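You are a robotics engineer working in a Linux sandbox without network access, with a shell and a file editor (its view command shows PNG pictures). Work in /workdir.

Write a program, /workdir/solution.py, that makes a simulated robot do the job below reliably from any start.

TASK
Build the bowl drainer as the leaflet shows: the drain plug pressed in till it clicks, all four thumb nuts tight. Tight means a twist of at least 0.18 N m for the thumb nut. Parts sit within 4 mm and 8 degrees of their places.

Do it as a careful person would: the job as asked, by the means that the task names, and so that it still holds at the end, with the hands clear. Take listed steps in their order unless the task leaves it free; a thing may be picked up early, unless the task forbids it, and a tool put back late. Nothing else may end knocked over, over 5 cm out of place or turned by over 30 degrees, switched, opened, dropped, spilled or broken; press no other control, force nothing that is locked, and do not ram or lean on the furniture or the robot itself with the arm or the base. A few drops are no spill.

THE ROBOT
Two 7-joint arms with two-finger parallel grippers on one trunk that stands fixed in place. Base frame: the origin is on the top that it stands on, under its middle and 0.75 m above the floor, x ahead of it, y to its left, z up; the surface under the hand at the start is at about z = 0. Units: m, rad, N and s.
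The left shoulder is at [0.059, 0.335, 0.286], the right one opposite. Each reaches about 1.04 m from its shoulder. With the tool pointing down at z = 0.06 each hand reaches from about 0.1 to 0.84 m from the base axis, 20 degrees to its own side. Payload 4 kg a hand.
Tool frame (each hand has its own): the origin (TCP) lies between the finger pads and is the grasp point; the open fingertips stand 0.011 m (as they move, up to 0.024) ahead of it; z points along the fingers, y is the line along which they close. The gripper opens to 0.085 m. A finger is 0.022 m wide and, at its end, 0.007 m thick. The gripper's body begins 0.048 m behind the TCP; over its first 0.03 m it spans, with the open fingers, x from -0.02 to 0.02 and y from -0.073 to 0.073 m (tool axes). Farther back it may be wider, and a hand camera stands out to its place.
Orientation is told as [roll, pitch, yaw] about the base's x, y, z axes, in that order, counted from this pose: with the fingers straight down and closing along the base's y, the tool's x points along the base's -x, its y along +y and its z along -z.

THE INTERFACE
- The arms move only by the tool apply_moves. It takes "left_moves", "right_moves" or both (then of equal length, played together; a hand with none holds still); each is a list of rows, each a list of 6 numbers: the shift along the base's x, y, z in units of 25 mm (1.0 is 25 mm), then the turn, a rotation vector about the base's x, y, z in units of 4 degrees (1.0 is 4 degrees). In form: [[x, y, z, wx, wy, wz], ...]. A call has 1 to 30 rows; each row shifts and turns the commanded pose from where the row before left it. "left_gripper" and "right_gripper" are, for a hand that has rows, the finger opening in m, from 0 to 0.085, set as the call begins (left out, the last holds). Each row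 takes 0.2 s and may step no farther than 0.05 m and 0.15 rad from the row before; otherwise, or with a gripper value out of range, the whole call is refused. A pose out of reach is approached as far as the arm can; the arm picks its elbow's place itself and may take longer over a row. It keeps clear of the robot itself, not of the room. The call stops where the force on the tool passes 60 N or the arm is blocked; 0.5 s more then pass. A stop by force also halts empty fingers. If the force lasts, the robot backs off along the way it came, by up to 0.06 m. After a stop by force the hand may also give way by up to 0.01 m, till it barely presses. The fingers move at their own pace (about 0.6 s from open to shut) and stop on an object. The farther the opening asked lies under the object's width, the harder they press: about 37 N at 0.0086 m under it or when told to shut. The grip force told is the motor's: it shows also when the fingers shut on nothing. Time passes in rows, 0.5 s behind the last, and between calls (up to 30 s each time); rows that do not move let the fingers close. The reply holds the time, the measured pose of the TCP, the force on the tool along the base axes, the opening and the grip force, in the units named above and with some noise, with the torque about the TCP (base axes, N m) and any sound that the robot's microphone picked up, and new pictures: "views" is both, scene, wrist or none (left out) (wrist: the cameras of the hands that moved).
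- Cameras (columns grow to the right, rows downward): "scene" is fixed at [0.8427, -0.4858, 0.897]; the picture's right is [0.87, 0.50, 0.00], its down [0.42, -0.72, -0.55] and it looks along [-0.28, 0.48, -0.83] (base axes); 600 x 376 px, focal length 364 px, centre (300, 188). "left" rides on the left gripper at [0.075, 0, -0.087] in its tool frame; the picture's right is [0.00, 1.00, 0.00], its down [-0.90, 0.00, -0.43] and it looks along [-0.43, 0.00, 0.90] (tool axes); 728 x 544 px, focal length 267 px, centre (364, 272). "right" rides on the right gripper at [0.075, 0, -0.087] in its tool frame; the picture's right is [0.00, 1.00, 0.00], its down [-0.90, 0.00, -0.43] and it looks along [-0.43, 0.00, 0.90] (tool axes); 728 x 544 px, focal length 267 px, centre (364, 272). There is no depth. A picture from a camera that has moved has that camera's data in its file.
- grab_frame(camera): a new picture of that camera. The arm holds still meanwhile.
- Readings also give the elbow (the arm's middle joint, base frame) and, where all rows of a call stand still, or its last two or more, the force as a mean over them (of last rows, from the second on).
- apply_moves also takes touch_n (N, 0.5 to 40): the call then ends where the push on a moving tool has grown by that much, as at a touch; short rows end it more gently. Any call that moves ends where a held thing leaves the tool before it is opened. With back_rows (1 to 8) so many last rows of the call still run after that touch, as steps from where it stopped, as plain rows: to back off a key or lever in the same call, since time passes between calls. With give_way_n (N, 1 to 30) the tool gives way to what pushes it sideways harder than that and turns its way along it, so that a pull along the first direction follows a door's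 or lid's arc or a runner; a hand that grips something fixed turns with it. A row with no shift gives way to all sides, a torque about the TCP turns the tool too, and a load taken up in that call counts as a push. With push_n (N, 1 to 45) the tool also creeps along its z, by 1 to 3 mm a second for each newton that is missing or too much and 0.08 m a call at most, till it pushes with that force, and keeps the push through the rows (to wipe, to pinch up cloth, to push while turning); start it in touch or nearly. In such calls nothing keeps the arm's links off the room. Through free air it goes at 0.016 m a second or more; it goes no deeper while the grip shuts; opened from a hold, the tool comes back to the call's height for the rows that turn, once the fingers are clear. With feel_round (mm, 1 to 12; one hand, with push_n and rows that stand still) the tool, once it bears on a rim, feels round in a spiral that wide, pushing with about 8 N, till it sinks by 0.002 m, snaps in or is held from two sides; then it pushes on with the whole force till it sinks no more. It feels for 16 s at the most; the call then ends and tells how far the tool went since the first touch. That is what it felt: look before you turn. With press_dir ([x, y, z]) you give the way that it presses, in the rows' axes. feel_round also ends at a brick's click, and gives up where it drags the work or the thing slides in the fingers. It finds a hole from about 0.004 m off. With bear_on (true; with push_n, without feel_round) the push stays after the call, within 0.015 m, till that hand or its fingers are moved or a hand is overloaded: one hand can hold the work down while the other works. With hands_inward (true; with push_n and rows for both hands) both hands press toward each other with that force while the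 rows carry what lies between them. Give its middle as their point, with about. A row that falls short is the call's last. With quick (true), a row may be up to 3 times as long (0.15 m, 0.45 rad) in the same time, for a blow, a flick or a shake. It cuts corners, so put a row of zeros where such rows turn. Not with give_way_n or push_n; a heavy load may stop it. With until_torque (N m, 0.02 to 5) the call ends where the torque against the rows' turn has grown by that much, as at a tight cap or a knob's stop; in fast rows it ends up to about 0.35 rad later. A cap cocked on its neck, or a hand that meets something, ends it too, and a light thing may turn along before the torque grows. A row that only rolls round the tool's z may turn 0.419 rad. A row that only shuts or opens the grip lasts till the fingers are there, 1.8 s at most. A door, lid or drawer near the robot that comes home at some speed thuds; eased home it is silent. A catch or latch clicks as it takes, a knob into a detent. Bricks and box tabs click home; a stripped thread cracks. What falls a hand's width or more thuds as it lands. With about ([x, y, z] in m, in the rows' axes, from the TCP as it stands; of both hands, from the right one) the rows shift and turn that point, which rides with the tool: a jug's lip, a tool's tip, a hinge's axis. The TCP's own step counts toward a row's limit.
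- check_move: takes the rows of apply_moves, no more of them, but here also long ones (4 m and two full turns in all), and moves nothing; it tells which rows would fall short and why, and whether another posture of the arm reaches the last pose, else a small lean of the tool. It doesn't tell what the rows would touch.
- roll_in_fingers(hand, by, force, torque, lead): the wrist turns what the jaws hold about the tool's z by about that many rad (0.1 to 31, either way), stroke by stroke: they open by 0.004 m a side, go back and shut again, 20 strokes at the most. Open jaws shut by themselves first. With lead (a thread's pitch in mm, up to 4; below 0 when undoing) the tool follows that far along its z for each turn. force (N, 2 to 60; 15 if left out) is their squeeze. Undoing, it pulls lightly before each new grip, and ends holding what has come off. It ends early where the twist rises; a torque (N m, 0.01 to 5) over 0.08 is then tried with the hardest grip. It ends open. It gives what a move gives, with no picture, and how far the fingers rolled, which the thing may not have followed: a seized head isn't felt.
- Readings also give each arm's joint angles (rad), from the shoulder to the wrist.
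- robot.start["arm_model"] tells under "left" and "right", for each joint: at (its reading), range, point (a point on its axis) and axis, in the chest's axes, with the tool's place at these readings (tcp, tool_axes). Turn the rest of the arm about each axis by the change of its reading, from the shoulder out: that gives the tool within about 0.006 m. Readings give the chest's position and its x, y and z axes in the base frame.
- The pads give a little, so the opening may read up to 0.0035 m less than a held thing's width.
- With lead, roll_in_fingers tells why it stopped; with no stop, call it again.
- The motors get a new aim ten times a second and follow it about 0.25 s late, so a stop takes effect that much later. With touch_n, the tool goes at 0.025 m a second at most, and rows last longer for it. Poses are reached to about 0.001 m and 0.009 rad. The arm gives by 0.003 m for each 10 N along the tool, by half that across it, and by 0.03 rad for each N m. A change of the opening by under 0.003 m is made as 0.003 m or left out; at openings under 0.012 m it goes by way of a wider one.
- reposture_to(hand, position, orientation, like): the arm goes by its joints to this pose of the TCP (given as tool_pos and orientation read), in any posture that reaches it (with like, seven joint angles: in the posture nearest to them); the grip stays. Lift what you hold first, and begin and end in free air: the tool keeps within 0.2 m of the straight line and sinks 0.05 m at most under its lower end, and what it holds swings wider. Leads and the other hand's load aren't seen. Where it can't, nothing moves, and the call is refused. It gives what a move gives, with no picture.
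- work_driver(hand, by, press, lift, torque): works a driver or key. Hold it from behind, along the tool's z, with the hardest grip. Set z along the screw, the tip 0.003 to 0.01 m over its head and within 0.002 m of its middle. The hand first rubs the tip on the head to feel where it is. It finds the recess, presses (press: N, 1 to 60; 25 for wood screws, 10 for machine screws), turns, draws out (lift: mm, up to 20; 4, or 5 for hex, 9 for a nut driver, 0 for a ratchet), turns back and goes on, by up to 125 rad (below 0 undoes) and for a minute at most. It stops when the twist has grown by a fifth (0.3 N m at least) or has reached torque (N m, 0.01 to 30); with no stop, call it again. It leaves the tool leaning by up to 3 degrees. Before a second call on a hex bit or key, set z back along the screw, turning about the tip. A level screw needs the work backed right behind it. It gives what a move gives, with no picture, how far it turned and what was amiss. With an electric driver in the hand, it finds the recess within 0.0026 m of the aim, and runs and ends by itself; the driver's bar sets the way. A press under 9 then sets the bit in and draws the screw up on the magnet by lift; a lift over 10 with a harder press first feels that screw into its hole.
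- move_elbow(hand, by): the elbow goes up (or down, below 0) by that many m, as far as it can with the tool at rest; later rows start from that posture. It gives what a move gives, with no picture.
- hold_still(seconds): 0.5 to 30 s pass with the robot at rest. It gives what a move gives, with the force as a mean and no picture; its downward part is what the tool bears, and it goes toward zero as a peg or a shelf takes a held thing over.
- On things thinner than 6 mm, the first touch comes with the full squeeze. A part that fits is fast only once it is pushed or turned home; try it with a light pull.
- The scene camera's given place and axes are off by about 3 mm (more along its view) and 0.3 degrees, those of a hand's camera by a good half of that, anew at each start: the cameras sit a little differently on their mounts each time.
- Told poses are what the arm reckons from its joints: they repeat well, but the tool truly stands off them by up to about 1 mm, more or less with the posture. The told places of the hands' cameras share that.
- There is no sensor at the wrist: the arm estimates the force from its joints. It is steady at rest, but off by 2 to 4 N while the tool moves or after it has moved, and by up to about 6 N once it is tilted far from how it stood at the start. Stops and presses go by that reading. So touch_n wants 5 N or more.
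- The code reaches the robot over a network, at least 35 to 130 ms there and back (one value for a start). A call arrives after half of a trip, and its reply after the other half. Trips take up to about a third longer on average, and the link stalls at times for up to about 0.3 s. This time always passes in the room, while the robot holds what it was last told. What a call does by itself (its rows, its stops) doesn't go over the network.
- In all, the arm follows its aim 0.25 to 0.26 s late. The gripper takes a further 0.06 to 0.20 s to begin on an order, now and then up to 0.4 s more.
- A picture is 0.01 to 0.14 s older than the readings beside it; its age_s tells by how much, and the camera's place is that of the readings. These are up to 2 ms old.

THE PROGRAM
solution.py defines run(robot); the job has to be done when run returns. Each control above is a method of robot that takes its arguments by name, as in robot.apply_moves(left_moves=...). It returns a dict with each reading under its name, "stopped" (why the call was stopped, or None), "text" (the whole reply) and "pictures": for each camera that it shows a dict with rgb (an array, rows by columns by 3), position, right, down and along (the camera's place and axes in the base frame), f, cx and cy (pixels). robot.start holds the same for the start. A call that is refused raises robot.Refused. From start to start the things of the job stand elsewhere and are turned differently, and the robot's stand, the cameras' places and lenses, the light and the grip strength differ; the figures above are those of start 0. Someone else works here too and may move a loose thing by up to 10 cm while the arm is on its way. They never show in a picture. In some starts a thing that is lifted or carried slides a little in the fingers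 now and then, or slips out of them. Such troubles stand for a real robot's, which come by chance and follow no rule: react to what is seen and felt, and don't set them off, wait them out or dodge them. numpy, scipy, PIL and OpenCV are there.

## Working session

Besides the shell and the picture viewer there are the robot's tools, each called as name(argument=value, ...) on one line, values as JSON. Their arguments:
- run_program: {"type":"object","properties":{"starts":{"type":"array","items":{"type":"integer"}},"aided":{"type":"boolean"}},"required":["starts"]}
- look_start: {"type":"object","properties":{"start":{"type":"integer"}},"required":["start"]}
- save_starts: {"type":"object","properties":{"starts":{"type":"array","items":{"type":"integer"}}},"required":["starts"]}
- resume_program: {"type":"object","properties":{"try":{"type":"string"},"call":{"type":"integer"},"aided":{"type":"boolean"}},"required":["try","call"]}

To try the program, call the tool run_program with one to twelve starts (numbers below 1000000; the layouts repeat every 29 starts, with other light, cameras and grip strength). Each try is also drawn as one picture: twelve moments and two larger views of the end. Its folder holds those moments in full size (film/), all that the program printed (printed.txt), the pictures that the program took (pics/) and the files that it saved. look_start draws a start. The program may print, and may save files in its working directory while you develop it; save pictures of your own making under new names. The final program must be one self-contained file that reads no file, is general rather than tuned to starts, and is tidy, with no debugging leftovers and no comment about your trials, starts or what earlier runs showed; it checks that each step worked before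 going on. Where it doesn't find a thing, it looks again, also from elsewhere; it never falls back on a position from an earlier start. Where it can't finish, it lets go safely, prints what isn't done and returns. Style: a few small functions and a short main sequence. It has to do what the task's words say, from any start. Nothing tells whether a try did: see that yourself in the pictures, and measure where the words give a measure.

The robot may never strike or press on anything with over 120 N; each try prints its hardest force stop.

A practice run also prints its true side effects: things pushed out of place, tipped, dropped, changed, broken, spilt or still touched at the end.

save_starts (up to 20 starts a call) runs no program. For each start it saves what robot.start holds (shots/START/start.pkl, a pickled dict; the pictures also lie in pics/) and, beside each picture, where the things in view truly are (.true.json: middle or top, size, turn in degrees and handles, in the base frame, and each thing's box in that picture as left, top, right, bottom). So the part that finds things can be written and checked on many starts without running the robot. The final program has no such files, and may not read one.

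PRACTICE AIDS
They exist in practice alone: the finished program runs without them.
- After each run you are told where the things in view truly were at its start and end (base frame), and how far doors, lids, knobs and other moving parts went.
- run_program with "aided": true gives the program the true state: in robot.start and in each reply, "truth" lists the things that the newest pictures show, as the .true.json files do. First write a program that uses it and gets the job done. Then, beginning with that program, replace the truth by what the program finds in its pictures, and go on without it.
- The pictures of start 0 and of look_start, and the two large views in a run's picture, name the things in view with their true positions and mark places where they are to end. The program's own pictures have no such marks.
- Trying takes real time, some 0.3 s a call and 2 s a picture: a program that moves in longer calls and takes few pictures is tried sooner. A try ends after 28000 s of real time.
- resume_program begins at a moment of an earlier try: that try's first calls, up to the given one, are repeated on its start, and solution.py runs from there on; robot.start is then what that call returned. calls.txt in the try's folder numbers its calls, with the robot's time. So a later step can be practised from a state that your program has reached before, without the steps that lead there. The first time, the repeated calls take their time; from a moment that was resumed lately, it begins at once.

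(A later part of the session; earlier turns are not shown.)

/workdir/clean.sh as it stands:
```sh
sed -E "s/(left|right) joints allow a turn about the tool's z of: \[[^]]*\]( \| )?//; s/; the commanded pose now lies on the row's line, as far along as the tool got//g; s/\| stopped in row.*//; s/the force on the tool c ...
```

run_program(starts=[4,6], aided=true)

```text
start 4: the program ran to its end; ended at 2233 s after 357 calls; force stops 0; side effects: none; picture: runs/007_start4/film.png
truly, at the start (base frame, m): drip tray middle [0.468, -0.098, 0.021], turned 135.0 degrees; wire hoop middle [0.291, 0.016, 0.04], turned 131.0 degrees; wire hoop middle [0.256, 0.051, 0.04], turned 135.0 degrees; wire hoop middle [0.221, 0.086, 0.04], turned 139.0 degrees; rack leg middle [0.781, -0.255, 0.013], turned -39.0 degrees; rack leg middle [0.817, -0.22, 0.013], turned -39.0 degrees; rack leg middle [0.652, -0.095, 0.013], turned -39.0 degrees; rack leg middle [0.686, -0.061, 0.013], turned -39.0 degrees; wire shelf middle [0.68, -0.324, 0.012], turned 136.0 degrees; side rail middle [0.512, 0.045, 0.013], turned -137.0 degrees; side rail middle [0.561, 0.133, 0.007], turned 44.0 degrees; spoon holder middle [0.378, 0.149, 0.041], turned -108.0 degrees; cross divider middle [0.272, 0.182, 0.048], turned 103.0 degrees; drain plug middle [0.402, 0.276, 0.017], turned 48.0 degrees; thumb nut middle [0.206, 0.207, 0.014], turned 44.0 degrees; thumb nut middle [0.249, 0.318, 0.01], turned 45.0 degrees
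truly, at the end (base frame, m): drip tray middle [0.469, -0.097, 0.021], turned 135.0 degrees; wire hoop middle [0.531, -0.159, 0.046], turned 135.0 degrees; wire hoop middle [0.457, -0.085, 0.046], turned 135.0 degrees; wire hoop middle [0.494, -0.122, 0.046], turned 136.0 degrees; rack leg middle [0.781, -0.255, 0.013], turned -39.0 degrees; rack leg middle [0.817, -0.22, 0.013], turned -39.0 degrees; rack leg middle [0.652, -0.095, 0.013], turned -39.0 degrees; rack leg middle [0.686, -0.061, 0.013], turned -39.0 degrees; wire shelf middle [0.68, -0.324, 0.012], turned 136.0 degrees; side rail middle [0.512, 0.045, 0.013], turned -137.0 degrees; side rail middle [0.561, 0.133, 0.007], turned 44.0 degrees; spoon holder middle [0.378, 0.149, 0.041], turned -108.0 degrees; cross divider middle [0.272, 0.182, 0.048], turned 103.0 degrees; drain plug middle [0.414, 0.022, 0.027], turned -48.0 degrees; thumb nut middle [0.249, 0.318, 0.01], turned 45.0 degrees; thumb nut middle [0.528, 0.093, 0.014], turned -63.0 degrees
{'left_moves': 13, 'left_gripper': 0.085, 'views': 'wrist'}  hardest press of base, trunk or arm so far: 68 N | stops so far: 3
   find drain plug []
#346 t2187.5 [2.0+15.6s] apply {'left_moves': 13, 'left_gripper': 0.085, 'views': 'wrist'}  hardest press of base, trunk or arm so far: 68 N | stops so far: 3
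   find drain plug [(0.47, [396, -162, 20], 94), (0.45, [353, -119, 20], 94), (0.41, [299, -64, 20], 94), (0.42, [315, -81, 20], 94), (0.47, [346, -111, 20], 94), (0.47, [364, -129, 20], 94)]
#347 t2194.6 [4.7+8.3s] apply {'left_moves': 9, 'left_gripper': 0.085, 'views': 'wrist'}  hardest press of base, trunk or arm so far: 68 N | stops so far: 3
   find drain plug [(0.4, [301, -66, 20], 94)]
#348 t2201.1 [4.1+7.4s] apply {'left_moves': 9, 'left_gripper': 0.085, 'views': 'wrist'}  hardest press of base, trunk or arm so far: 68 N | stops so far: 3
   find drain plug []
#349 t2207.1 [2.9+8.4s] apply {'left_moves': 13, 'left_gripper': 0.085, 'views': 'wrist'}  hardest press of base, trunk or arm so far: 68 N | stops so far: 3
   find drain plug [(0.42, [291, -57, 20], 94), (0.32, [112, 123, 20], 94), (0.32, [112, 123, 20], 94)]
#350 t2211.9 [2.4+8.2s] apply {'left_moves': 9, 'left_gripper': 0.085, 'views': 'wrist'}  hardest press of base, trunk or arm so far: 68 N | stops so far: 3
   find drain plug []
#351 t2216.2 [1.9+13.7s] apply {'left_moves': 9, 'left_gripper': 0.085, 'views': 'wrist'}  hardest press of base, trunk or arm so far: 68 N | stops so far: 3
   find drain plug []
#352 t2224.5 [1.7+11.5s] apply {'left_moves': 30}  hardest press of base, trunk or arm so far: 68 N | stops so far: 3
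#353 t2227.5 [0.0+4.4s] apply {'left_moves': 12}  hardest press of base, trunk or arm so far: 68 N | stops so far: 3
#354 t2230.8 [0.1+4.6s] apply {'right_moves': 30, 'right_gripper': 0.085} stopped in row 10 (right hand): the arm was blocked (upper arm on something outside) the right upper arm leant on something, up to 54 N | hardest press of base, trunk or arm so far: 68 N | stops so far: 4
Once more, as the right arm was stopped: stopped in row 10 (right hand): the arm was blocked (upper arm on something outside); the commanded pose is now the measured one.
Stopped, as the same step went wrong too often. Not fitted: drain plug, spoon holder, cross divider, rack leg, wire shelf, side rail, thumb nut.
#355 t2233.4 [0.0+3.4s] apply {'right_moves': 10}  hardest press of base, trunk or arm so far: 68 N | stops so far: 4
END real 4291 in calls 3115 calls 355 pics 264

start 6: the program ran to its end; ended at 297 s after 71 calls; force stops 0; side effects: none; picture: runs/007_start6/film.png
truly, at the start (base frame, m): drip tray middle [0.462, 0.0, 0.021], turned 90.0 degrees; wire hoop middle [0.417, 0.205, 0.04], turned 86.0 degrees; wire hoop middle [0.417, 0.255, 0.04], turned 90.0 degrees; wire hoop middle [0.417, 0.305, 0.04], turned 94.0 degrees; rack leg middle [0.572, -0.333, 0.013], turned -86.0 degrees; rack leg middle [0.622, -0.333, 0.013], turned -86.0 degrees; rack leg middle [0.594, -0.128, 0.013], turned -86.0 degrees; rack leg middle [0.642, -0.128, 0.013], turned -86.0 degrees; wire shelf middle [0.452, -0.31, 0.012], turned 92.0 degrees; side rail middle [0.594, 0.07, 0.013], turned 178.0 degrees; side rail middle [0.657, 0.231, 0.013], turned 114.0 degrees; spoon holder middle [0.696, 0.344, 0.039], turned 95.0 degrees; cross divider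 middle [0.553, 0.425, 0.048], turned -114.0 degrees; drain plug middle [0.709, 0.157, 0.014], turned 90.0 degrees; thumb nut middle [0.491, 0.455, 0.013], turned 1.0 degrees; thumb nut middle [0.653, 0.438, 0.014], turned 88.0 degrees
truly, at the end (base frame, m): drip tray middle [0.462, 0.0, 0.021], turned 90.0 degrees; wire hoop middle [0.462, 0.017, 0.046], turned 90.0 degrees; wire hoop middle [0.463, -0.035, 0.046], turned 90.0 degrees; wire hoop middle [0.463, -0.087, 0.046], turned 90.0 degrees; rack leg middle [0.572, -0.333, 0.013], turned -87.0 degrees; rack leg middle [0.622, -0.333, 0.013], turned -87.0 degrees; rack leg middle [0.594, -0.128, 0.013], turned -87.0 degrees; rack leg middle [0.642, -0.128, 0.013], turned -87.0 degrees; wire shelf middle [0.452, -0.31, 0.012], turned 92.0 degrees; side rail middle [0.594, 0.07, 0.013], turned 178.0 degrees; side rail middle [0.657, 0.231, 0.013], turned 114.0 degrees; spoon holder middle [0.697, 0.344, 0.039], turned 95.0 degrees; cross divider middle [0.553, 0.425, 0.048], turned -114.0 degrees; drain plug middle [0.709, 0.157, 0.014], turned 90.0 degrees; thumb nut middle [0.491, 0.455, 0.013], turned 1.0 degrees; thumb nut middle [0.653, 0.438, 0.014], turned 88.0 degrees
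e drain plug lies otherwise than it seemed.
===== drain plug real 470 call 62
   plan drain plug 2.71 right 
#63 t258.0 [0.6+9.0s] apply {'right_moves': 30, 'right_gripper': 0.085} stopped in row 30 (right hand): the arm was blocked (upper arm on something outside) the right forearm leant on something, up to 53 N | hardest press of base, trunk or arm so far: 67 N | stops so far: 1
Once more, as the right arm was stopped: stopped in row 30 (right hand): the arm was blocked (upper arm on something outside); the commanded pose is now the measured one.
===== drain plug real 479 call 63
   plan drain plug 3.11 right 
#64 t260.3 [0.1+3.9s] apply {'right_moves': 7, 'right_gripper': 0.085, 'views': 'wrist'}  hardest press of base, trunk or arm so far: 67 N | stops so far: 1
   relocate drain plug q0.69 d[-24.7  -2.2  -0.1] r[ -0.2   0.1 177.8] err [ 0.8 -0.4  0.2] tilt 93/94
Once more, as the drain plug lies otherwise than it seemed.
===== drain plug real 484 call 64
   plan drain plug 3.43 right relay
#65 t267.9 [1.1+9.5s] apply {'right_moves': 30, 'right_gripper': 0.085, 'views': 'wrist'}  hardest press of base, trunk or arm so far: 67 N | stops so far: 1
   relocate drain plug q0.60 d[22.4 -6.2  0.3] r[ -0.1   0.1 142.4] err [ 4.2 -1.5  0.4] tilt 94/94
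Once more, as the drain plug lies otherwise than it seemed.
===== drain plug real 494 call 65
   plan drain plug 4.06 left 
#66 t275.2 [0.6+8.1s] apply {'right_moves': 30}  hardest press of base, trunk or arm so far: 67 N | stops so far: 1
#67 t280.2 [0.0+5.2s] apply {'right_moves': 22}  hardest press of base, trunk or arm so far: 67 N | stops so far: 1
#68 t286.8 [0.2+6.2s] apply {'left_moves': 30, 'left_gripper': 0.085}  hardest press of base, trunk or arm so far: 67 N | stops so far: 1
#69 t288.5 [0.0+3.9s] apply {'left_moves': 5, 'left_gripper': 0.085, 'views': 'wrist'}  hardest press of base, trunk or arm so far: 67 N | stops so far: 1
   relocate drain plug q0.78 d[-22.7   6.1  -0.2] r[   0.2   -0.1 -142.4] err [ 0.5 -0.5  0.2] tilt 93/94
Once more, as the drain plug lies otherwise than it seemed.
Stopped, as the same step went wrong too often. Not fitted: drain plug, spoon holder, cross divider, rack leg, wire shelf, side rail, thumb nut.
#70 t295.5 [0.6+7.7s] apply {'left_moves': 30}  hardest press of base, trunk or arm so far: 67 N | stops so far: 1
#71 t296.9 [0.0+1.5s] apply {'left_moves': 4}  hardest press of base, trunk or arm so far: 67 N | stops so far: 1
END real 528 in calls 436 calls 71 pics 30
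```

```bash
cd /workdir && sh clean.sh runs/007_start4/printed.txt | cut -c1-260 | head -170
```

```text
   find drip tray [(0.69, [468, -97, 21], 0), (0.47, [518, -147, 21], 0)]
   find wire shelf [(0.85, [681, -324, 13], 0), (0.72, [665, -308, 13], 0), (0.69, [697, -339, 12], 0), (0.62, [713, -354, 12], 0)]
   find spoon holder [(0.87, [378, 149, 40], 0)]
   find wire hoop [(0.78, [291, 15, 40], 0), (0.76, [256, 51, 39], 0), (0.76, [220, 86, 39], 0)]
   find rack leg [(0.73, [686, -60, 12], 90), (0.83, [781, -255, 13], 90), (0.52, [508, 49, 13], 90), (0.53, [516, 40, 13], 90), (0.8, [817, -220, 12], 90), (0.77, [652, -95, 12], 90), (0.49, [523, 32, 13], 90), (0.73, [686, -61, 12], 90), (0.52, [508, 49, 13]
   find side rail [(0.83, [512, 45, 12], 0), (0.66, [561, 133, 6], 2), (0.66, [561, 133, 6], 2), (0.35, [530, 160, 13], 90), (0.39, [202, -33, 6], 0)]
   find thumb nut [(0.76, [527, 94, 14], 0), (0.76, [458, 208, 13], 0), (0.63, [205, 207, 14], 0), (0.65, [205, 207, 13], 0), (0.68, [249, 318, 9], 33), (0.64, [205, 207, 13], 0), (0.52, [247, 319, 11], 90), (0.64, [205, 207, 13], 0), (0.68, [249, 318, 9], 33)
   find cross divider [(0.8, [272, 182, 47], 0)]
   find drain plug [(0.68, [401, 276, 15], 0), (0.68, [401, 276, 15], 0)]
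   mat [511.  -54.7   0. ] 135.1
   found drip tray [468.1 -97.4  20.6] err [ 0.1  0.6 -0.4] tilt 0/0
   found wire shelf [ 681.2 -323.7   13. ] err [1.2 0.3 1. ] tilt 0/0
   found spoon holder [377.9 149.2  40.5] err [-0.1  0.2 -0.5] tilt 0/0
   found wire hoop [220.   85.8  39.4] err [-1.  -0.2 -0.6] tilt 0/0
   found wire hoop [255.6  50.6  39.4] err [-0.4 -0.4 -0.6] tilt 0/0
   found wire hoop [291.1  15.4  39.6] err [ 0.1 -0.6 -0.4] tilt 0/0
   found rack leg [685.6 -60.5  12.1] err [-0.4  0.5 -0.9] tilt 90/90
   found rack leg [651.7 -94.8  11.7] err [-0.3  0.2 -1.3] tilt 90/90
   found rack leg [ 816.6 -219.5   12.1] err [-0.4  0.5 -0.9] tilt 90/90
   found rack leg [ 781.1 -255.1   12.6] err [ 0.1 -0.1 -0.4] tilt 90/90
   found side rail [560.6 133.3   5.7] err [-0.4  0.3 -1.3] tilt 2/0
   found side rail [511.8  44.9  12.4] err [-0.2 -0.1 -0.6] tilt 0/0
   found thumb nut [205.  206.7  13.5] err [-1.  -0.3 -0.5] tilt 0/0
   found thumb nut [248.7 317.7   8.9] err [-0.3 -0.3 -1.1] tilt 33/30
   found thumb nut [527.4  93.6  13.6] err [ 321.4 -113.4   -0.4] tilt 0/0
   found thumb nut [457.8 208.   13.4] err [ 208.8 -110.     3.4] tilt 0/30
   found cross divider [271.7 181.8  47.3] err [-0.3 -0.2 -0.7] tilt 0/0
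   found drain plug [401.3 275.5  15.4] err [-0.7 -0.5 -1.6] tilt 0/0
===== wire hoop real 167 call 11
   plan wire hoop 1.86 right 
   relocate wire hoop q0.85 d[0.  0.7 0.6] r[ 0.  -0.2  0.1] err [-0.5  0.3 -0. ] tilt 0/0
#14 t76.9 [0.0+5.1s] {right: 18, touch_n: 9}  
   load q0.69 d[ 0.1 -0.2  0.2] r[-0.1 -0.2  0.1] err [-0.7  1.4 -0.5] tilt 1/1
   tray drip tray q0.69 d[-0.1  0.6  0.2] r[-0. -0. -0.] err [ 0.1  1.2 -0.2] tilt 0/0
#18 t85.2 [0.0+4.0s] {right: 6, touch_n: 7}  
   lowered d[-0.2  0.6  0.3] r[-0.1 -0.   0. ] F [-0.5 -1.8  6.3] M [ 60. 210.  20.] gap 14.1 j7 -0.23
#19 t86.8 [0.0+4.7s] {right: 5, push_n: 15}  
   pressed d[-0.   0.8  0.2] r[-0.1 -0.   0. ] F [-2.7 -3.3 15.2] M [  0. 300.  20.] gap 14.1 j7 -0.23
   tray drip tray q0.69 d[ 0.   0.4 -0.6] r[-0. -0.  0.] err [ 0.1  0.5 -0.8] tilt 0/0
   inspect wire hoop q0.73 d[-0.4 -0.1 -0.8] r[-0.5  0.6  0.1] err [-0.1  0.8 -1.8] tilt 1/0
===== wire hoop real 237 call 21
   plan wire hoop 0.53 right 
   relocate wire hoop q0.71 d[0.5 0.9 0.6] r[-0.  -0.2 -0. ] err [-0.7  0.8 -0. ] tilt 0/0
#24 t97.5 [0.0+1.9s] {right: 6, touch_n: 9}  
   load q0.71 d[-0.3 -0.2  0.2] r[ 0.2 -0.2  0.2] err [-0.3  1.1 -1.1] tilt 1/1
   tray drip tray q0.70 d[-0.2 -0.3  0.1] r[ 0.  -0.  -0.1] err [-0.1  0.2 -0.7] tilt 0/0
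#28 t106.2 [0.0+3.8s] {right: 6, touch_n: 7}  
   lowered d[0.4 0.4 0.3] r[-0.   0.1  0.3] F [-1.7 -0.7  5.3] M [-60. 180. 120.] gap 14.1 j7 -0.09
#29 t107.8 [0.0+3.7s] {right: 5, push_n: 15}  
   pressed d[0.5 0.5 0.3] r[-0.1  0.1  0.3] F [-4.2 -2.5 14.1] M [-60. 270. 120.] gap 14.1 j7 -0.09
   tray drip tray q0.75 d[0.7 0.2 0. ] r[-0.  -0.   0.1] err [ 0.6  0.4 -0.7] tilt 0/0
   inspect wire hoop q0.71 d[-0.5 -0.4 -1.2] r[-0.3  0.4  0.5] err [-0.9  0.6 -1.9] tilt 0/0
===== wire hoop real 285 call 31
   plan wire hoop 0.68 right 
   relocate wire hoop q0.82 d[-0.   0.6  0.4] r[ 0.2 -0.2 -0.1] err [ 0.  -0.1 -0.1] tilt 0/0
#34 t118.9 [0.0+2.5s] {right: 8, touch_n: 9}  
   load q0.70 d[ 0.2 -0.3  0.2] r[ 0.1 -0.3  0.2] err [-0.   1.6 -1. ] tilt 0/0
   tray drip tray q0.70 d[ 0.2 -0.1 -0.1] r[ 0.   0.1 -0. ] err [ 0.8  0.3 -0.8] tilt 0/0
#38 t127.8 [0.0+3.9s] {right: 6, touch_n: 7}  
   lowered d[ 0.  -0.   0.6] r[ 0.1  0.1 -0.3] F [-0.5 -0.2  5.9] M [  0. 340. 130.] gap 14.1 j7 0.03
#39 t129.4 [0.0+4.9s] {right: 5, push_n: 15}  
   pressed d[0.3 0.2 0.4] r[-0.   0.1 -0.3] F [-3.1 -1.5 14.1] M [-90. 460. 110.] gap 14.1 j7 0.03
   tray drip tray q0.78 d[-0.8 -0.4 -0.4] r[-0.1 -0.   0.1] err [-1.  -0.1 -1.2] tilt 0/0
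   inspect wire hoop q0.68 d[-0.2 -0.7 -1.6] r[-0.1  0.  -0.1] err [-1.4  0.1 -2.7] tilt 0/0
Fitted: 3 x wire hoop.
===== drain plug real 328 call 41
   plan drain plug 0.87 right 
   relocate drain plug q0.64 d[0.  0.9 1. ] r[-0.1 -0.1  7.2] err [-0.7  0.5 -0.6] tilt 0/0
#44 t141.5 [0.0+1.0s] {right: 4, touch_n: 9}  
   load q0.64 d[-0.1 -0.   0. ] r[-0.1  0.1  0. ] err [-0.2  0.6  0.1] tilt 1/1
   tray drip tray q0.80 d[0.5 0.  1. ] r[ 0.   0.1 -0.1] err [-0.4 -0.1 -0.1] tilt 0/0
#48 t151.6 [0.0+4.8s] {right: 6, touch_n: 7} stopped in row 6 (right hand): TOUCH 
   lowered d[0.4 0.4 1.5] r[ 0.1 -0.2  0.1] F [-0.1 -0.2  2.8] M [ 60. 160. 130.] gap 27.9 j7 -1.94
#49 t153.2 [0.0+4.8s] {right: 5, push_n: 35}  heard: snap
   pressed d[0.5 0.4 0.3] r[-0.  -0.5 -0. ] F [-8.7 -6.9 35.6] M [-100.  140.   80.] gap 27.9 j7 -1.94
   tray drip tray q0.77 d[ 0.3  0.4 -0.1] r[ 0.  -0.1  0. ] err [-0.2  0.3 -0.2] tilt 0/0
   inspect drain plug q0.71 d[-0.2 -0.2 -0.8] r[-1.5  0.2  0. ] err [ 0.2  0.  -1.7] tilt 2/0
#53 t159.8 [0.0+2.3s] {right: 2, touch_n: 7}  
   lowered d[ 0.2  0.3 -0.2] r[ 0.3 -0.   0.2] F [-0.6  0.7  5.8] M [-140.   50.   90.] gap 0.0 j7 -1.44
#54 t162.4 [0.0+8.1s] {right: 10, push_n: 42}  
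   pressed d[ 0.5  0.6 -0.4] r[ 0.3 -0.2  0.3] F [-8.1 -6.8 40.8] M [-300.  280.  110.] gap 0.0 j7 -1.44
Once more, as the drain plug does not click.
===== drain plug real 399 call 55
   short right
#58 t169.2 [0.0+1.9s] repos {hand: right}  
   find drain plug []
   find drain plug []
   find drain plug []
   find drain plug []
   find drain plug [(0.36, [453, -200, 21], 78)]
   find drain plug [(0.3, [222, 228, 16], 0)]
   find drain plug []
   find drain plug []
   find drain plug []
   find drain plug [(0.31, [327, 342, 20], 94), (0.31, [327, 342, 20], 94), (0.3, [521, 148, 20], 93)]
   find drain plug []
   find drain plug [(0.31, [614, -298, 23], 59)]
   find drain plug [(0.31, [117, 164, 20], 94), (0.31, [117, 164, 20], 94)]
   find drain plug []
   find drain plug []
   find drain plug [(0.34, [319, 356, 20], 94), (0.34, [319, 356, 20], 94)]
   find drain plug [(0.31, [629, -132, 25], 90)]
   find drain plug []
   find drain plug []
   find drain plug [(0.32, [890, -217, 20], 93)]
   find drain plug [(0.31, [693, -388, 20], 94)]
   find drain plug [(0.3, [920, -260, 20], 100)]
   find drain plug []
   find drain plug []
   find drain plug []
   find drain plug []
   find drain plug []
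   find drain plug []
   find drain plug []
   find drain plug []
   find drain plug []
   find drain plug []
   find drain plug []
   find drain plug []
   find drain plug []
   find drain plug []
   find drain plug []
   find drain plug [(0.35, [317, 352, 20], 94), (0.34, [317, 352, 20], 94)]
   find drain plug []
   find drain plug [(0.38, [672, -370, 21], 59)]
   find drain plug []
   find drain plug []
   find drain plug [(0.43, [723, -459, 20], 94), (0.41, [678, -378, 26], 118)]
   plan drain plug 2.4 right 
   relocate drain plug q0.32 d[-8.8 -2.4  0.1] r[-0.1 -0.1  1.1] err [ 300.  -483.2   -6.7] tilt 94/0
   find drain plug [(0.3, [701, -460, 20], 82)]
Once more, as the drain plug is not where it was.
===== drain plug real 1162 call 119
   find drain plug [(0.39, [715, -461, 20], 94), (0.37, [654, -414, 20], 89), (0.42, [624, -385, 20], 93)]
   find drain plug [(0.31, [606, -367, 20], 94), (0.31, [758, -356, 29], 101)]
   find drain plug []
   find drain plug [(0.38, [642, -344, 25], 81), (0.32, [649, -366, 20], 94), (0.34, [611, -315, 21], 94), (0.37, [612, -315, 24], 96)]
   find drain plug []
   find drain plug []
   find drain plug [(0.33, [647, -341, 20], 94), (0.33, [630, -134, 26], 92)]
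   find drain plug []
   find drain plug []
   find drain plug []
   find drain plug [(0.32, [500, -245, 20], 73), (0.33, [317, -70, 20], 94)]
   find drain plug []
   find drain plug []
   find drain plug []
   find drain plug [(0.44, [320, -52, 35], 100)]
   find drain plug []
   find drain plug []
   find drain plug []
   find drain plug []
   find drain plug [(0.33, [105, 156, 20], 94), (0.33, [105, 156, 20], 94)]
   find drain plug [(0.31, [327, 342, 20], 94), (0.31, [327, 342, 20], 94)]
   find drain plug [(0.33, [319, 356, 20], 94), (0.33, [319, 356, 20], 94), (0.31, [432, 242, 20], 94), (0.32, [431, 242, 20], 94)]
   find drain plug [(0.32, [704, -467, 20], 94), (0.34, [619, -380, 19], 86), (0.43, [676, -377, 22], 130)]
Once more, as no way to take the drain plug to its place.
===== drain plug real 1514 call 146
   find drain plug [(0.31, [669, -427, 20], 91), (0.43, [630, -390, 20], 94), (0.35, [675, -377, 20], 94), (0.41, [603, -364, 20], 97), (0.36, [727, -322, 20], 94), (0.34, [709, -408, 20], 94)]
   find drain plug [(0.39, [643, -402, 20], 94), (0.42, [628, -388, 20], 94)]
   find drain plug [(0.34, [641, -400, 20], 94), (0.34, [621, -381, 20], 94)]
   find drain plug [(0.36, [611, -315, 21], 94)]
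   find drain plug []
   find drain plug []
   find drain plug []
   find drain plug []
#155 t843.3 [2.3+5.3s] {right: 9, g: 0.085 V}  the right upper arm leant on something, up to 6 N
   find drain plug []
#156 t851.1 [4.7+16.6s] {right: 13, g: 0.085 V}  the right upper arm leant on something, up to 5 N
   find drain plug []
```

```bash
cd /workdir && sh clean.sh runs/007_start6/printed.txt | cut -c1-260; for f in v/r*.txt; do tail -1 $f | cut -c1-200; done
```

```text
   find drip tray [(0.74, [462, 0, 21], 0), (0.54, [462, -70, 21], 0)]
   find wire shelf [(0.82, [452, -309, 12], 0), (0.69, [452, -331, 12], 0), (0.67, [451, -287, 12], 0), (0.65, [453, -353, 12], 0)]
   find spoon holder [(0.61, [696, 343, 40], 11), (0.43, [701, 344, 32], 90), (0.6, [696, 343, 40], 10), (0.6, [696, 343, 40], 10), (0.61, [696, 343, 40], 10), (0.43, [701, 344, 32], 90)]
   find wire hoop [(0.78, [417, 255, 40], 0), (0.85, [417, 305, 40], 0), (0.77, [417, 206, 40], 0)]
   find rack leg [(0.76, [642, -128, 12], 90), (0.8, [594, -128, 12], 90), (0.82, [622, -332, 12], 90), (0.77, [642, -128, 12], 90), (0.58, [593, 66, 12], 90), (0.8, [594, -128, 12], 90), (0.56, [593, 63, 12], 90), (0.48, [594, 75, 12], 90), (0.82, [622, -332,
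   find side rail [(0.94, [594, 70, 12], 0), (0.86, [657, 231, 12], 0), (0.4, [596, 134, 12], 0), (0.32, [506, -445, 5], 75), (0.32, [595, -445, 6], 103)]
   find thumb nut [(0.74, [494, 207, 14], 0), (0.82, [654, 438, 14], 0), (0.8, [548, 343, 14], 0), (0.7, [492, 455, 12], 90), (0.7, [492, 455, 12], 90)]
   find cross divider [(0.61, [553, 425, 47], 0), (0.31, [388, 47, 54], 43)]
   find drain plug [(0.67, [709, 156, 14], 94), (0.35, [493, -295, 20], 94), (0.67, [709, 156, 14], 94)]
   find spoon holder [(0.61, [696, 343, 40], 11), (0.43, [701, 344, 32], 90), (0.6, [696, 343, 40], 10), (0.6, [696, 343, 40], 10), (0.61, [696, 343, 40], 10), (0.43, [701, 344, 32], 90)]
   find cross divider [(0.61, [553, 425, 47], 0), (0.31, [388, 47, 54], 43)]
   mat [522.    0.4   0. ] 89.9
   found drip tray [461.8   0.3  20.8] err [-0.2  0.3 -0.2] tilt 0/0
   found wire shelf [ 451.7 -309.2   12.2] err [-0.3  0.8  0.2] tilt 0/0
   found spoon holder [695.7 342.9  39.7] err [-0.3 -1.1  0.7] tilt 11/9
   found wire hoop [417.  205.5  39.9] err [-0.   0.5 -0.1] tilt 0/0
   found wire hoop [416.8 254.9  39.8] err [-0.2 -0.1 -0.2] tilt 0/0
   found wire hoop [416.7 305.2  39.9] err [-0.3  0.2 -0.1] tilt 0/0
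   found rack leg [ 641.7 -127.8   12.2] err [-0.3  0.2 -0.8] tilt 90/90
   found rack leg [ 593.6 -127.7   12.4] err [-0.4  0.3 -0.6] tilt 90/90
   found rack leg [ 621.7 -332.4   12.3] err [-0.3  0.6 -0.7] tilt 90/90
   found rack leg [ 571.5 -332.3   12.5] err [-0.5  0.7 -0.5] tilt 90/90
   found side rail [656.6 230.7  12.3] err [-0.4 -0.3 -0.7] tilt 0/0
   found side rail [593.8  70.   12.1] err [-0.2 -0.  -0.9] tilt 0/0
   found thumb nut [491.7 455.1  12. ] err [ 0.7  0.1 -1. ] tilt 90/90
   found thumb nut [493.9 207.   13.6] err [   2.9 -248.     0.6] tilt 0/90
   found thumb nut [548.1 342.8  13.7] err [  57.1 -112.2    0.7] tilt 0/90
   found thumb nut [653.5 437.7  13.7] err [ 0.5 -0.3 -0.3] tilt 0/0
   found cross divider [553.4 425.1  47.5] err [ 0.4  0.1 -0.5] tilt 0/0
   found drain plug [709.1 156.2  14.1] err [ 0.1 -0.8  0.1] tilt 94/94
===== wire hoop real 191 call 13
   plan wire hoop 2.46 left 
   relocate wire hoop q0.82 d[ 0.2 -0.6  0.1] r[-0.1 -0.   0.1] err [ 0.2 -0.1 -0.1] tilt 0/0
#16 t94.8 [0.0+4.9s] {left: 18, touch_n: 9}  
   load q0.77 d[-0.7  0.1 -0.1] r[-0.2 -0.5  0.2] err [ 0.2 -0.5 -0.4] tilt 1/0
   tray drip tray q0.76 d[ 0.  -0.4 -0.4] r[-0.  -0.1 -0.1] err [-0.2 -0.1 -0.6] tilt 0/0
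#20 t102.2 [0.0+5.2s] {left: 7, touch_n: 7}  
   lowered d[-0.2  0.1  0.7] r[ 0.1  0.3 -0.1] F [-0.6  1.   5.3] M [-10. 100. 110.] gap 14.0 j7 -0.68
#21 t103.8 [0.0+4.7s] {left: 5, push_n: 15}  
   pressed d[-0.  -0.1  0.6] r[ 0.1  0.4 -0.1] F [-3.1  2.8 15.1] M [100. 210.  80.] gap 14.0 j7 -0.68
   tray drip tray q0.77 d[0.  0.3 0. ] r[ 0. -0. -0.] err [-0.2  0.2 -0.6] tilt 0/0
   inspect wire hoop q0.77 d[-0.4 -0.1 -0.1] r[-0.1 -0.8 -0.4] err [-1.   0.1 -0.7] tilt 1/0
===== wire hoop real 274 call 23
   plan wire hoop 2.42 left 
   relocate wire hoop q0.82 d[0.2 0.3 0.1] r[ 0.3 -0.1  0.4] err [-0.1  0.1 -0.1] tilt 0/0
#26 t116.5 [0.0+5.1s] {left: 18, touch_n: 9}  
   load q0.78 d[-0.1  0.1  0.2] r[-0.   0.  -0.2] err [-0.  -0.6 -0.4] tilt 0/0
   tray drip tray q0.77 d[ 0.4 -0.2  0.1] r[ 0.  0. -0.] err [ 0.3 -0.  -0.5] tilt 0/0
#30 t125.1 [0.0+5.0s] {left: 6, touch_n: 7}  
   lowered d[-0.   0.   0.2] r[-0.2 -0.2 -0.1] F [-1.8  2.3  3.6] M [-190.  140.   10.] gap 14.0 j7 -0.73
#31 t126.8 [0.0+4.8s] {left: 5, push_n: 15}  
   pressed d[ 0.1 -0.2  0.1] r[-0.2 -0.2 -0.1] F [-4.6  5.3 14.7] M [-140.  210.   20.] gap 14.0 j7 -0.73
   tray drip tray q0.80 d[ 0.1  0.  -0. ] r[-0. -0.  0.] err [ 0.4 -0.  -0.5] tilt 0/0
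   inspect wire hoop q0.81 d[0.4 0.1 0.5] r[ 0.  -1.2 -0.4] err [-1.   0.  -0.1] tilt 1/0
===== wire hoop real 324 call 33
   plan wire hoop 1.41 left 
   relocate wire hoop q0.71 d[ 0.3 -0.2  0.4] r[0.  0.1 0.2] err [ 0.1 -0.   0.3] tilt 0/0
#36 t138.1 [0.0+1.5s] {left: 7, touch_n: 9}  
   load q0.72 d[0.1 0.2 0.3] r[-0.2  0.3 -0. ] err [ 0.1 -0.2 -0.5] tilt 1/0
   tray drip tray q0.73 d[ 0.  -0.   0.2] r[ 0.  -0.1  0. ] err [ 0.5 -0.1 -0.3] tilt 0/0
#40 t147.3 [0.0+3.7s] {left: 6, touch_n: 7}  
   lowered d[ 0.3 -0.1  0.6] r[ 0.2 -0.  -0. ] F [-1.6  0.9  3.4] M [-60. 150. -10.] gap 14.0 j7 -0.79
#41 t149.0 [0.0+3.3s] {left: 5, push_n: 15}  
   pressed d[ 0.6 -0.4  0.5] r[ 0.2 -0.  -0. ] F [-4.4  4.5 14.7] M [  0. 250.   0.] gap 14.0 j7 -0.79
   tray drip tray q0.79 d[ 0.2 -0.1 -0.1] r[0. 0. 0.] err [ 0.7 -0.1 -0.4] tilt 0/0
   inspect wire hoop q0.79 d[0.3 0.3 0.4] r[ 0.  -1.  -0.3] err [-0.8  0.  -0.4] tilt 1/0
Fitted: 3 x wire hoop.
===== drain plug real 360 call 43
   plan drain plug 3.73 right relay
   relocate drain plug q0.58 d[22.4 -6.1  0.3] r[  0.    0.  141.5] err [ 3.6 -1.7  0.4] tilt 94/94
   find drain plug [(0.55, [712, 155, 14], 94), (0.59, [713, 155, 14], 94), (0.41, [709, 155, 16], 87), (0.56, [712, 155, 14], 94)]
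Once more, as the drain plug lies otherwise than it seemed.
===== drain plug real 389 call 46
   plan drain plug 4.02 left 
   relocate drain plug q0.79 d[-21.9   6.6  -0.2] r[   0.1   -0.2 -141.5] err [ 0.5 -0.3  0.2] tilt 93/94
Once more, as the drain plug lies otherwise than it seemed.
===== drain plug real 414 call 50
   plan drain plug 3.73 right relay
   relocate drain plug q0.61 d[25.5  1.1  0.1] r[ -0.3   0.1 177.2] err [ 5.3 -0.2  0.3] tilt 94/94
Once more, as the drain plug lies otherwise than it seemed.
===== drain plug real 431 call 54
   plan drain plug 1.7 right 
#55 t223.2 [0.6+4.9s] {right: 30, g: 0.085}  the right upper arm leant on something, up to 29 N
#56 t224.0 [0.0+7.3s] {right: 1, g: 0.085 V}  the right upper arm leant on something, up to 28 N
   relocate drain plug q0.66 d[-25.2  -1.3  -0.1] r[   0.2   -0.  -177.5] err [ 0.8 -0.6  0.2] tilt 93/94
Once more, as the drain plug lies otherwise than it seemed.
===== drain plug real 444 call 56
   plan drain plug 3.43 right relay
#57 t231.2 [1.0+5.1s] {right: 30, g: 0.085}  the right upper arm leant on something, up to 28 N
   relocate drain plug q0.56 d[24.6  1.6  0.1] r[ -0.2   0.  178.5] err [ 4.7 -0.   0.2] tilt 94/94
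   find drain plug [(0.57, [714, 157, 14], 94), (0.57, [713, 156, 14], 94), (0.55, [713, 157, 14], 94)]
Once more, as the drain plug lies otherwise than it seemed.
===== drain plug real 453 call 58
   plan drain plug 1.7 right 
#59 t240.7 [2.1+6.1s] {right: 30, g: 0.085}  the right upper arm leant on something, up to 22 N
#60 t241.5 [0.0+2.0s] {right: 1, g: 0.085 V}  the right upper arm leant on something, up to 22 N
   relocate drain plug q0.66 d[-24.9  -1.5  -0.1] r[   0.2   -0.  -178.7] err [ 0.5 -0.5  0.2] tilt 93/94
Once more, as the drain plug lies otherwise than it seemed.
===== drain plug real 462 call 60
   plan drain plug 3.43 right relay
#61 t248.9 [0.8+5.5s] {right: 30, g: 0.085}  the right upper arm leant on something, up to 21 N
   relocate drain plug q0.59 d[25.   2.2  0.1] r[   0.2   -0.  -177.5] err [4.7 0.  0.2] tilt 94/94
Once more, as the drain plug lies otherwise than it seemed.
===== drain plug real 470 call 62
   plan drain plug 2.71 right 
#63 t258.0 [0.6+9.0s] {right: 30, g: 0.085} stopped in row 30 (right hand): the arm was blocked (upper arm on something outside) the right forearm leant on something, up to 53 N | HARD: 67 N | st: 1
Once more, as the right arm was stopped: stopped in row 30 (right hand): the arm was blocked (upper arm on something outside); the commanded pose is now the measured one.
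===== drain plug real 479 call 63
   plan drain plug 3.11 right 
   relocate drain plug q0.69 d[-24.7  -2.2  -0.1] r[ -0.2   0.1 177.8] err [ 0.8 -0.4  0.2] tilt 93/94
Once more, as the drain plug lies otherwise than it seemed.
===== drain plug real 484 call 64
   plan drain plug 3.43 right relay
   relocate drain plug q0.60 d[22.4 -6.2  0.3] r[ -0.1   0.1 142.4] err [ 4.2 -1.5  0.4] tilt 94/94
Once more, as the drain plug lies otherwise than it seemed.
===== drain plug real 494 call 65
   plan drain plug 4.06 left 
   relocate drain plug q0.78 d[-22.7   6.1  -0.2] r[   0.2   -0.1 -142.4] err [ 0.5 -0.5  0.2] tilt 93/94
Once more, as the drain plug lies otherwise than it seemed.
Stopped, as the same step went wrong too often. Not fitted: drain plug, spoon holder, cross divider, rack leg, wire shelf, side rail, thumb nut.
END real 528 in calls 436 calls 71 pics 30
RESULT 0 sim 604 real 94 unseated [] hits Counter()
RESULT 1 sim 143 real 123 unseated ['wire shelf', 'side rail', 'side rail', 'thumb nut', 'thumb nut', 'thumb nut', 'thumb nut'] hits Counter({'load-thing(touch)': 60, 'dropped wire shelf 7': 4, 'dropp
RESULT 10 sim 642 real 87 unseated [] hits Counter({'hand-ground(touch)': 1})
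RESULT 11 sim 576 real 89 unseated [] hits Counter()
RESULT 12 sim 581 real 73 unseated [] hits Counter({'load-thing(touch)': 3})
RESULT 13 sim 645 real 105 unseated [] hits Counter()
RESULT 14 sim 221 real 185 unseated ['side rail', 'thumb nut', 'thumb nut', 'thumb nut', 'thumb nut'] hits Counter({'load-thing(touch)': 3})
RESULT 16 sim 630 real 141 unseated [] hits Counter({'load-thing(touch)': 3})
RESULT 18 sim 618 real 141 unseated [] hits Counter()
RESULT 19 sim 655 real 153 unseated [] hits Counter()
RESULT 2 sim 651 real 128 unseated [] hits Counter()
RESULT 20 sim 646 real 96 unseated [] hits Counter()
RESULT 21 sim 786 real 149 unseated [] hits Counter()
RESULT 22 sim 599 real 99 unseated [] hits Counter()
RESULT 23 sim 600 real 73 unseated [] hits Counter()
RESULT 24 sim 593 real 68 unseated [] hits Counter()
RESULT 25 sim 619 real 90 unseated [] hits Counter({'row fell short 0.53 1.21 -3.57': 1, 'row fell short 0.52 1.17 -3.55': 1})
RESULT 26 sim 611 real 78 unseated [] hits Counter()
RESULT 27 sim 588 real 106 unseated [] hits Counter()
RESULT 28 sim 584 real 131 unseated [] hits Counter()
RESULT 3 sim 579 real 118 unseated [] hits Counter({'load-thing(touch)': 3})
RESULT 5 sim 665 real 141 unseated [] hits Counter()
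RESULT 7 sim 288 real 128 unseated ['side rail', 'thumb nut', 'thumb nut', 'thumb nut', 'thumb nut'] hits Counter()
RESULT 8 sim 604 real 86 unseated [] hits Counter({'row fell short 0.52 1.34 -3.55': 1, 'row fell short 0.52 1.30 -3.53': 1})
RESULT 9 sim 614 real 89 unseated [] hits Counter()
```

```bash
cd /workdir && ls runs/007_start6 runs/007_start6/film; ls runs/007_start6/pics | head -80; sed -n 50,72p runs/007_start6/calls.txt | cut -c1-400; grep -n "leant" runs/007_start4/printed.txt | cut -c1-220 | head -40
```

```text
runs/007_start6:
calls.txt
film
film.png
pics
printed.txt
solution.py

runs/007_start6/film:
00_0s.png
01_19s.png
02_38s.png
03_52s.png
04_100s.png
05_116s.png
06_138s.png
07_160s.png
08_194s.png
09_216s.png
10_268s.png
11_297s.png
000_left.json
000_left.png
000_right.json
000_right.png
000_scene.json
000_scene.png
006_right.json
006_right.png
007_right.json
007_right.png
009_right.json
009_right.png
010_right.json
010_right.png
012_right.json
012_right.png
017_left.json
017_left.png
018_left.json
018_left.png
020_left.json
020_left.png
021_left.json
021_left.png
027_left.json
027_left.png
032_left.json
032_left.png
033_left.json
033_left.png
035_left.json
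035_left.png
040_left.json
040_left.png
045_left.json
045_left.png
046_left.json
046_left.png
048_left.json
048_left.png
053_left.json
053_left.png
058_left.json
058_left.png
059_left.json
059_left.png
063_right.json
063_right.png
070_left.json
070_left.png
075_right.json
075_right.png
078_right.json
078_right.png
081_right.json
081_right.png
083_right.json
083_right.png
086_right.json
086_right.png
088_right.json
088_right.png
089_right.json
089_right.png
095_left.json
095_left.png
50 195.3 s apply_moves
51 202.6 s apply_moves
52 204.0 s apply_moves
53 210.7 s apply_moves
54 215.9 s apply_moves
55 223.2 s apply_moves
56 224.0 s apply_moves
57 231.2 s apply_moves
58 232.0 s apply_moves
59 240.7 s apply_moves
60 241.5 s apply_moves
61 248.9 s apply_moves
62 249.7 s apply_moves
63 258.0 s apply_moves
64 260.3 s apply_moves
65 267.9 s apply_moves
66 275.2 s apply_moves
67 280.2 s apply_moves
68 286.8 s apply_moves
69 288.5 s apply_moves
70 295.5 s apply_moves
71 296.9 s apply_moves
310:#155 t843.3 [2.3+5.3s] apply {'right_moves': 9, 'right_gripper': 0.085, 'views': 'wrist'}  the right upper arm leant on something, up to 6 N
312:#156 t851.1 [4.7+16.6s] apply {'right_moves': 13, 'right_gripper': 0.085, 'views': 'wrist'}  the right upper arm leant on something, up to 5 N
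495:#255 t1560.0 [0.0+1.0s] apply {'right_moves': 11} stopped in row 3 (right hand): the arm was blocked (upper arm on something outside) the right upper arm leant on something, up to 65 N | hardest press of base, trunk 
498:#256 t1565.3 [0.1+9.9s] apply {'right_moves': 22, 'right_gripper': 0.085, 'views': 'wrist'}  the right upper arm leant on something, up to 9 N | hardest press of base, trunk or arm so far: 64 N | stops so far: 1
541:#278 t1724.2 [0.0+1.7s] apply {'right_moves': 11} stopped in row 3 (right hand): the arm was blocked (upper arm on something outside) the right upper arm leant on something, up to 69 N | hardest press of base, trunk 
544:#279 t1730.0 [0.1+10.4s] apply {'right_moves': 22, 'right_gripper': 0.085, 'views': 'wrist'}  the right upper arm leant on something, up to 8 N | hardest press of base, trunk or arm so far: 68 N | stops so far: 2
587:#301 t1879.6 [0.0+1.8s] apply {'right_moves': 11} stopped in row 3 (right hand): the arm was blocked the right upper arm leant on something, up to 57 N | hardest press of base, trunk or arm so far: 68 N | stops so fa
590:#302 t1885.1 [0.1+10.0s] apply {'right_moves': 22, 'right_gripper': 0.085, 'views': 'wrist'}  the right upper arm leant on something, up to 10 N | hardest press of base, trunk or arm so far: 68 N | stops so far: 3
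612:#313 t1973.8 [4.0+10.4s] apply {'right_moves': 13, 'right_gripper': 0.085, 'views': 'wrist'}  the right upper arm leant on something, up to 16 N | hardest press of base, trunk or arm so far: 68 N | stops so far: 3
614:#314 t1977.6 [1.4+6.7s] apply {'right_moves': 15, 'right_gripper': 0.085, 'views': 'wrist'}  right hand out of reach, approached as far as the arm can: row 8 (row 8: joint 1 at its end (1 is at the shoulder); short b
642:#327 t2069.9 [3.6+9.2s] apply {'right_moves': 13, 'right_gripper': 0.085, 'views': 'wrist'}  the right upper arm leant on something, up to 16 N | hardest press of base, trunk or arm so far: 68 N | stops so far: 3
644:#328 t2074.3 [2.4+17.0s] apply {'right_moves': 14, 'right_gripper': 0.085, 'views': 'wrist'}  right hand out of reach, approached as far as the arm can: row 7 (row 7: joint 1 at its end (1 is at the shoulder); short 
672:#341 t2161.7 [3.0+10.0s] apply {'right_moves': 13, 'right_gripper': 0.085, 'views': 'wrist'}  the right upper arm leant on something, up to 8 N | hardest press of base, trunk or arm so far: 68 N | stops so far: 3
693:#354 t2230.8 [0.1+4.6s] apply {'right_moves': 30, 'right_gripper': 0.085} stopped in row 10 (right hand): the arm was blocked (upper arm on something outside) the right upper arm leant on something, up to 54 N | hard
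```

View /workdir/runs/007_start6/film.png

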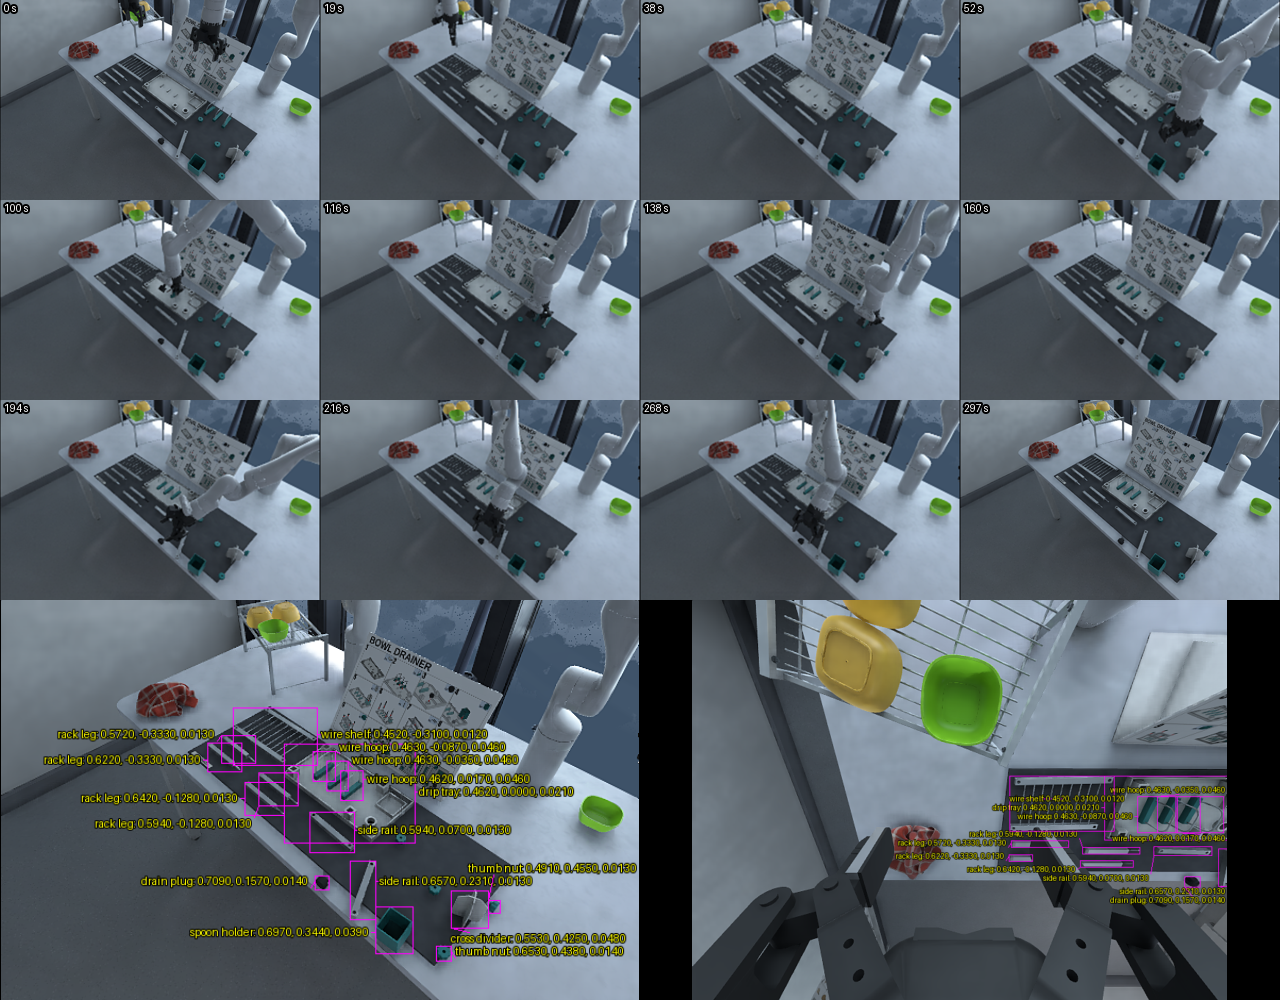

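```bash
cd /workdir && python3 -c "
import cv2,numpy as np
a=[cv2.imread('runs/007_start6/film/'+n) for n in ('08_194s.png','09_216s.png','10_268s.png','11_297s.png')]
print(a[0].shape)
cv2.imwrite('v/a.png',np.vstack([np.hstack(a[:2]),np.hstack(a[2:])]))"; ls runs/007_start4/film; cat runs/007_start6/pics/081_right.json; sed -n 490,500p runs/007_start4/printed.txt | cut -c1-330; sed -n 610,616p runs/007_start4/printed.txt | cut -c1-600
```

```text
(400, 640, 3)
00_0s.png
01_82s.png
02_125s.png
03_207s.png
04_334s.png
05_502s.png
06_784s.png
07_1048s.png
08_1309s.png
09_1618s.png
10_1901s.png
11_2233s.png
{"position": [0.5869, 0.1465, 0.0619], "right": [-0.0666, 0.9978, -0.0066], "down": [0.384, 0.0317, 0.9228], "along": [0.9209, 0.0589, -0.3853], "f": 266.8, "cx": 364.0, "cy": 272.0, "age_s": 0.044}#252 t1544.8 [3.7+5.3s] apply {'right_moves': 13, 'right_gripper': 0.085, 'views': 'wrist'}  
   find drain plug []
#253 t1549.5 [2.5+4.9s] apply {'right_moves': 9, 'right_gripper': 0.085, 'views': 'wrist'}  
   find drain plug [(0.31, [327, 342, 20], 94)]
#254 t1558.8 [3.4+7.5s] apply {'right_moves': 30}  
#255 t1560.0 [0.0+1.0s] apply {'right_moves': 11} stopped in row 3 (right hand): the arm was blocked (upper arm on something outside) the right upper arm leant on something, up to 65 N | hardest press of base, trunk or arm so far: 64 N | stops so far: 1
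Once more, as the right arm was stopped: stopped in row 3 (right hand): the arm was blocked (upper arm on something outside); the commanded pose is now the measured one.
===== drain plug real 2893 call 255
#256 t1565.3 [0.1+9.9s] apply {'right_moves': 22, 'right_gripper': 0.085, 'views': 'wrist'}  the right upper arm leant on something, up to 9 N | hardest press of base, trunk or arm so far: 64 N | stops so far: 1
   find drain plug [(0.34, [600, -362, 20], 87), (0.44, [496, -261, 20], 94), (0.37, [628, -332, 28], 93), (0.36, [563, -327, 20], 94), (0.49, [516, -269, 29], 89), (0.41, [470, -235, 20], 94)]
#257 t1573.4 [7.5+7.3s] apply {'right_moves': 7, 'right_gripper': 0.085, 'views': 'wrist'}  hardest press of base, trunk or arm so far: 64 N | stops so far: 1
#312 t1967.0 [6.3+11.8s] apply {'right_moves': 9, 'right_gripper': 0.085, 'views': 'wrist'}  hardest press of base, trunk or arm so far: 68 N | stops so far: 3
   find drain plug []
#313 t1973.8 [4.0+10.4s] apply {'right_moves': 13, 'right_gripper': 0.085, 'views': 'wrist'}  the right upper arm leant on something, up to 16 N | hardest press of base, trunk or arm so far: 68 N | stops so far: 3
   find drain plug []
#314 t1977.6 [1.4+6.7s] apply {'right_moves': 15, 'right_gripper': 0.085, 'views': 'wrist'}  right hand out of reach, approached as far as the arm can: row 8 (row 8: joint 1 at its end (1 is at the shoulder); short by 0.029 m and 0.052 rad) | the right upper arm leant on something, up to 12 N | hardest press of base, trunk or arm so far: 68 N | stops so far: 3
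   short right
#315 t1978.6 [0.0+1.8s] apply {'right_moves': 2}  right hand out of reach, approached as far as the arm can: row 2 (row 2: joint 1 at its end (1 is at the shoulder); short by 0.008 m and 0.0 rad) | hardest press of base, trunk or arm so far: 68 N | stops so far: 3
```

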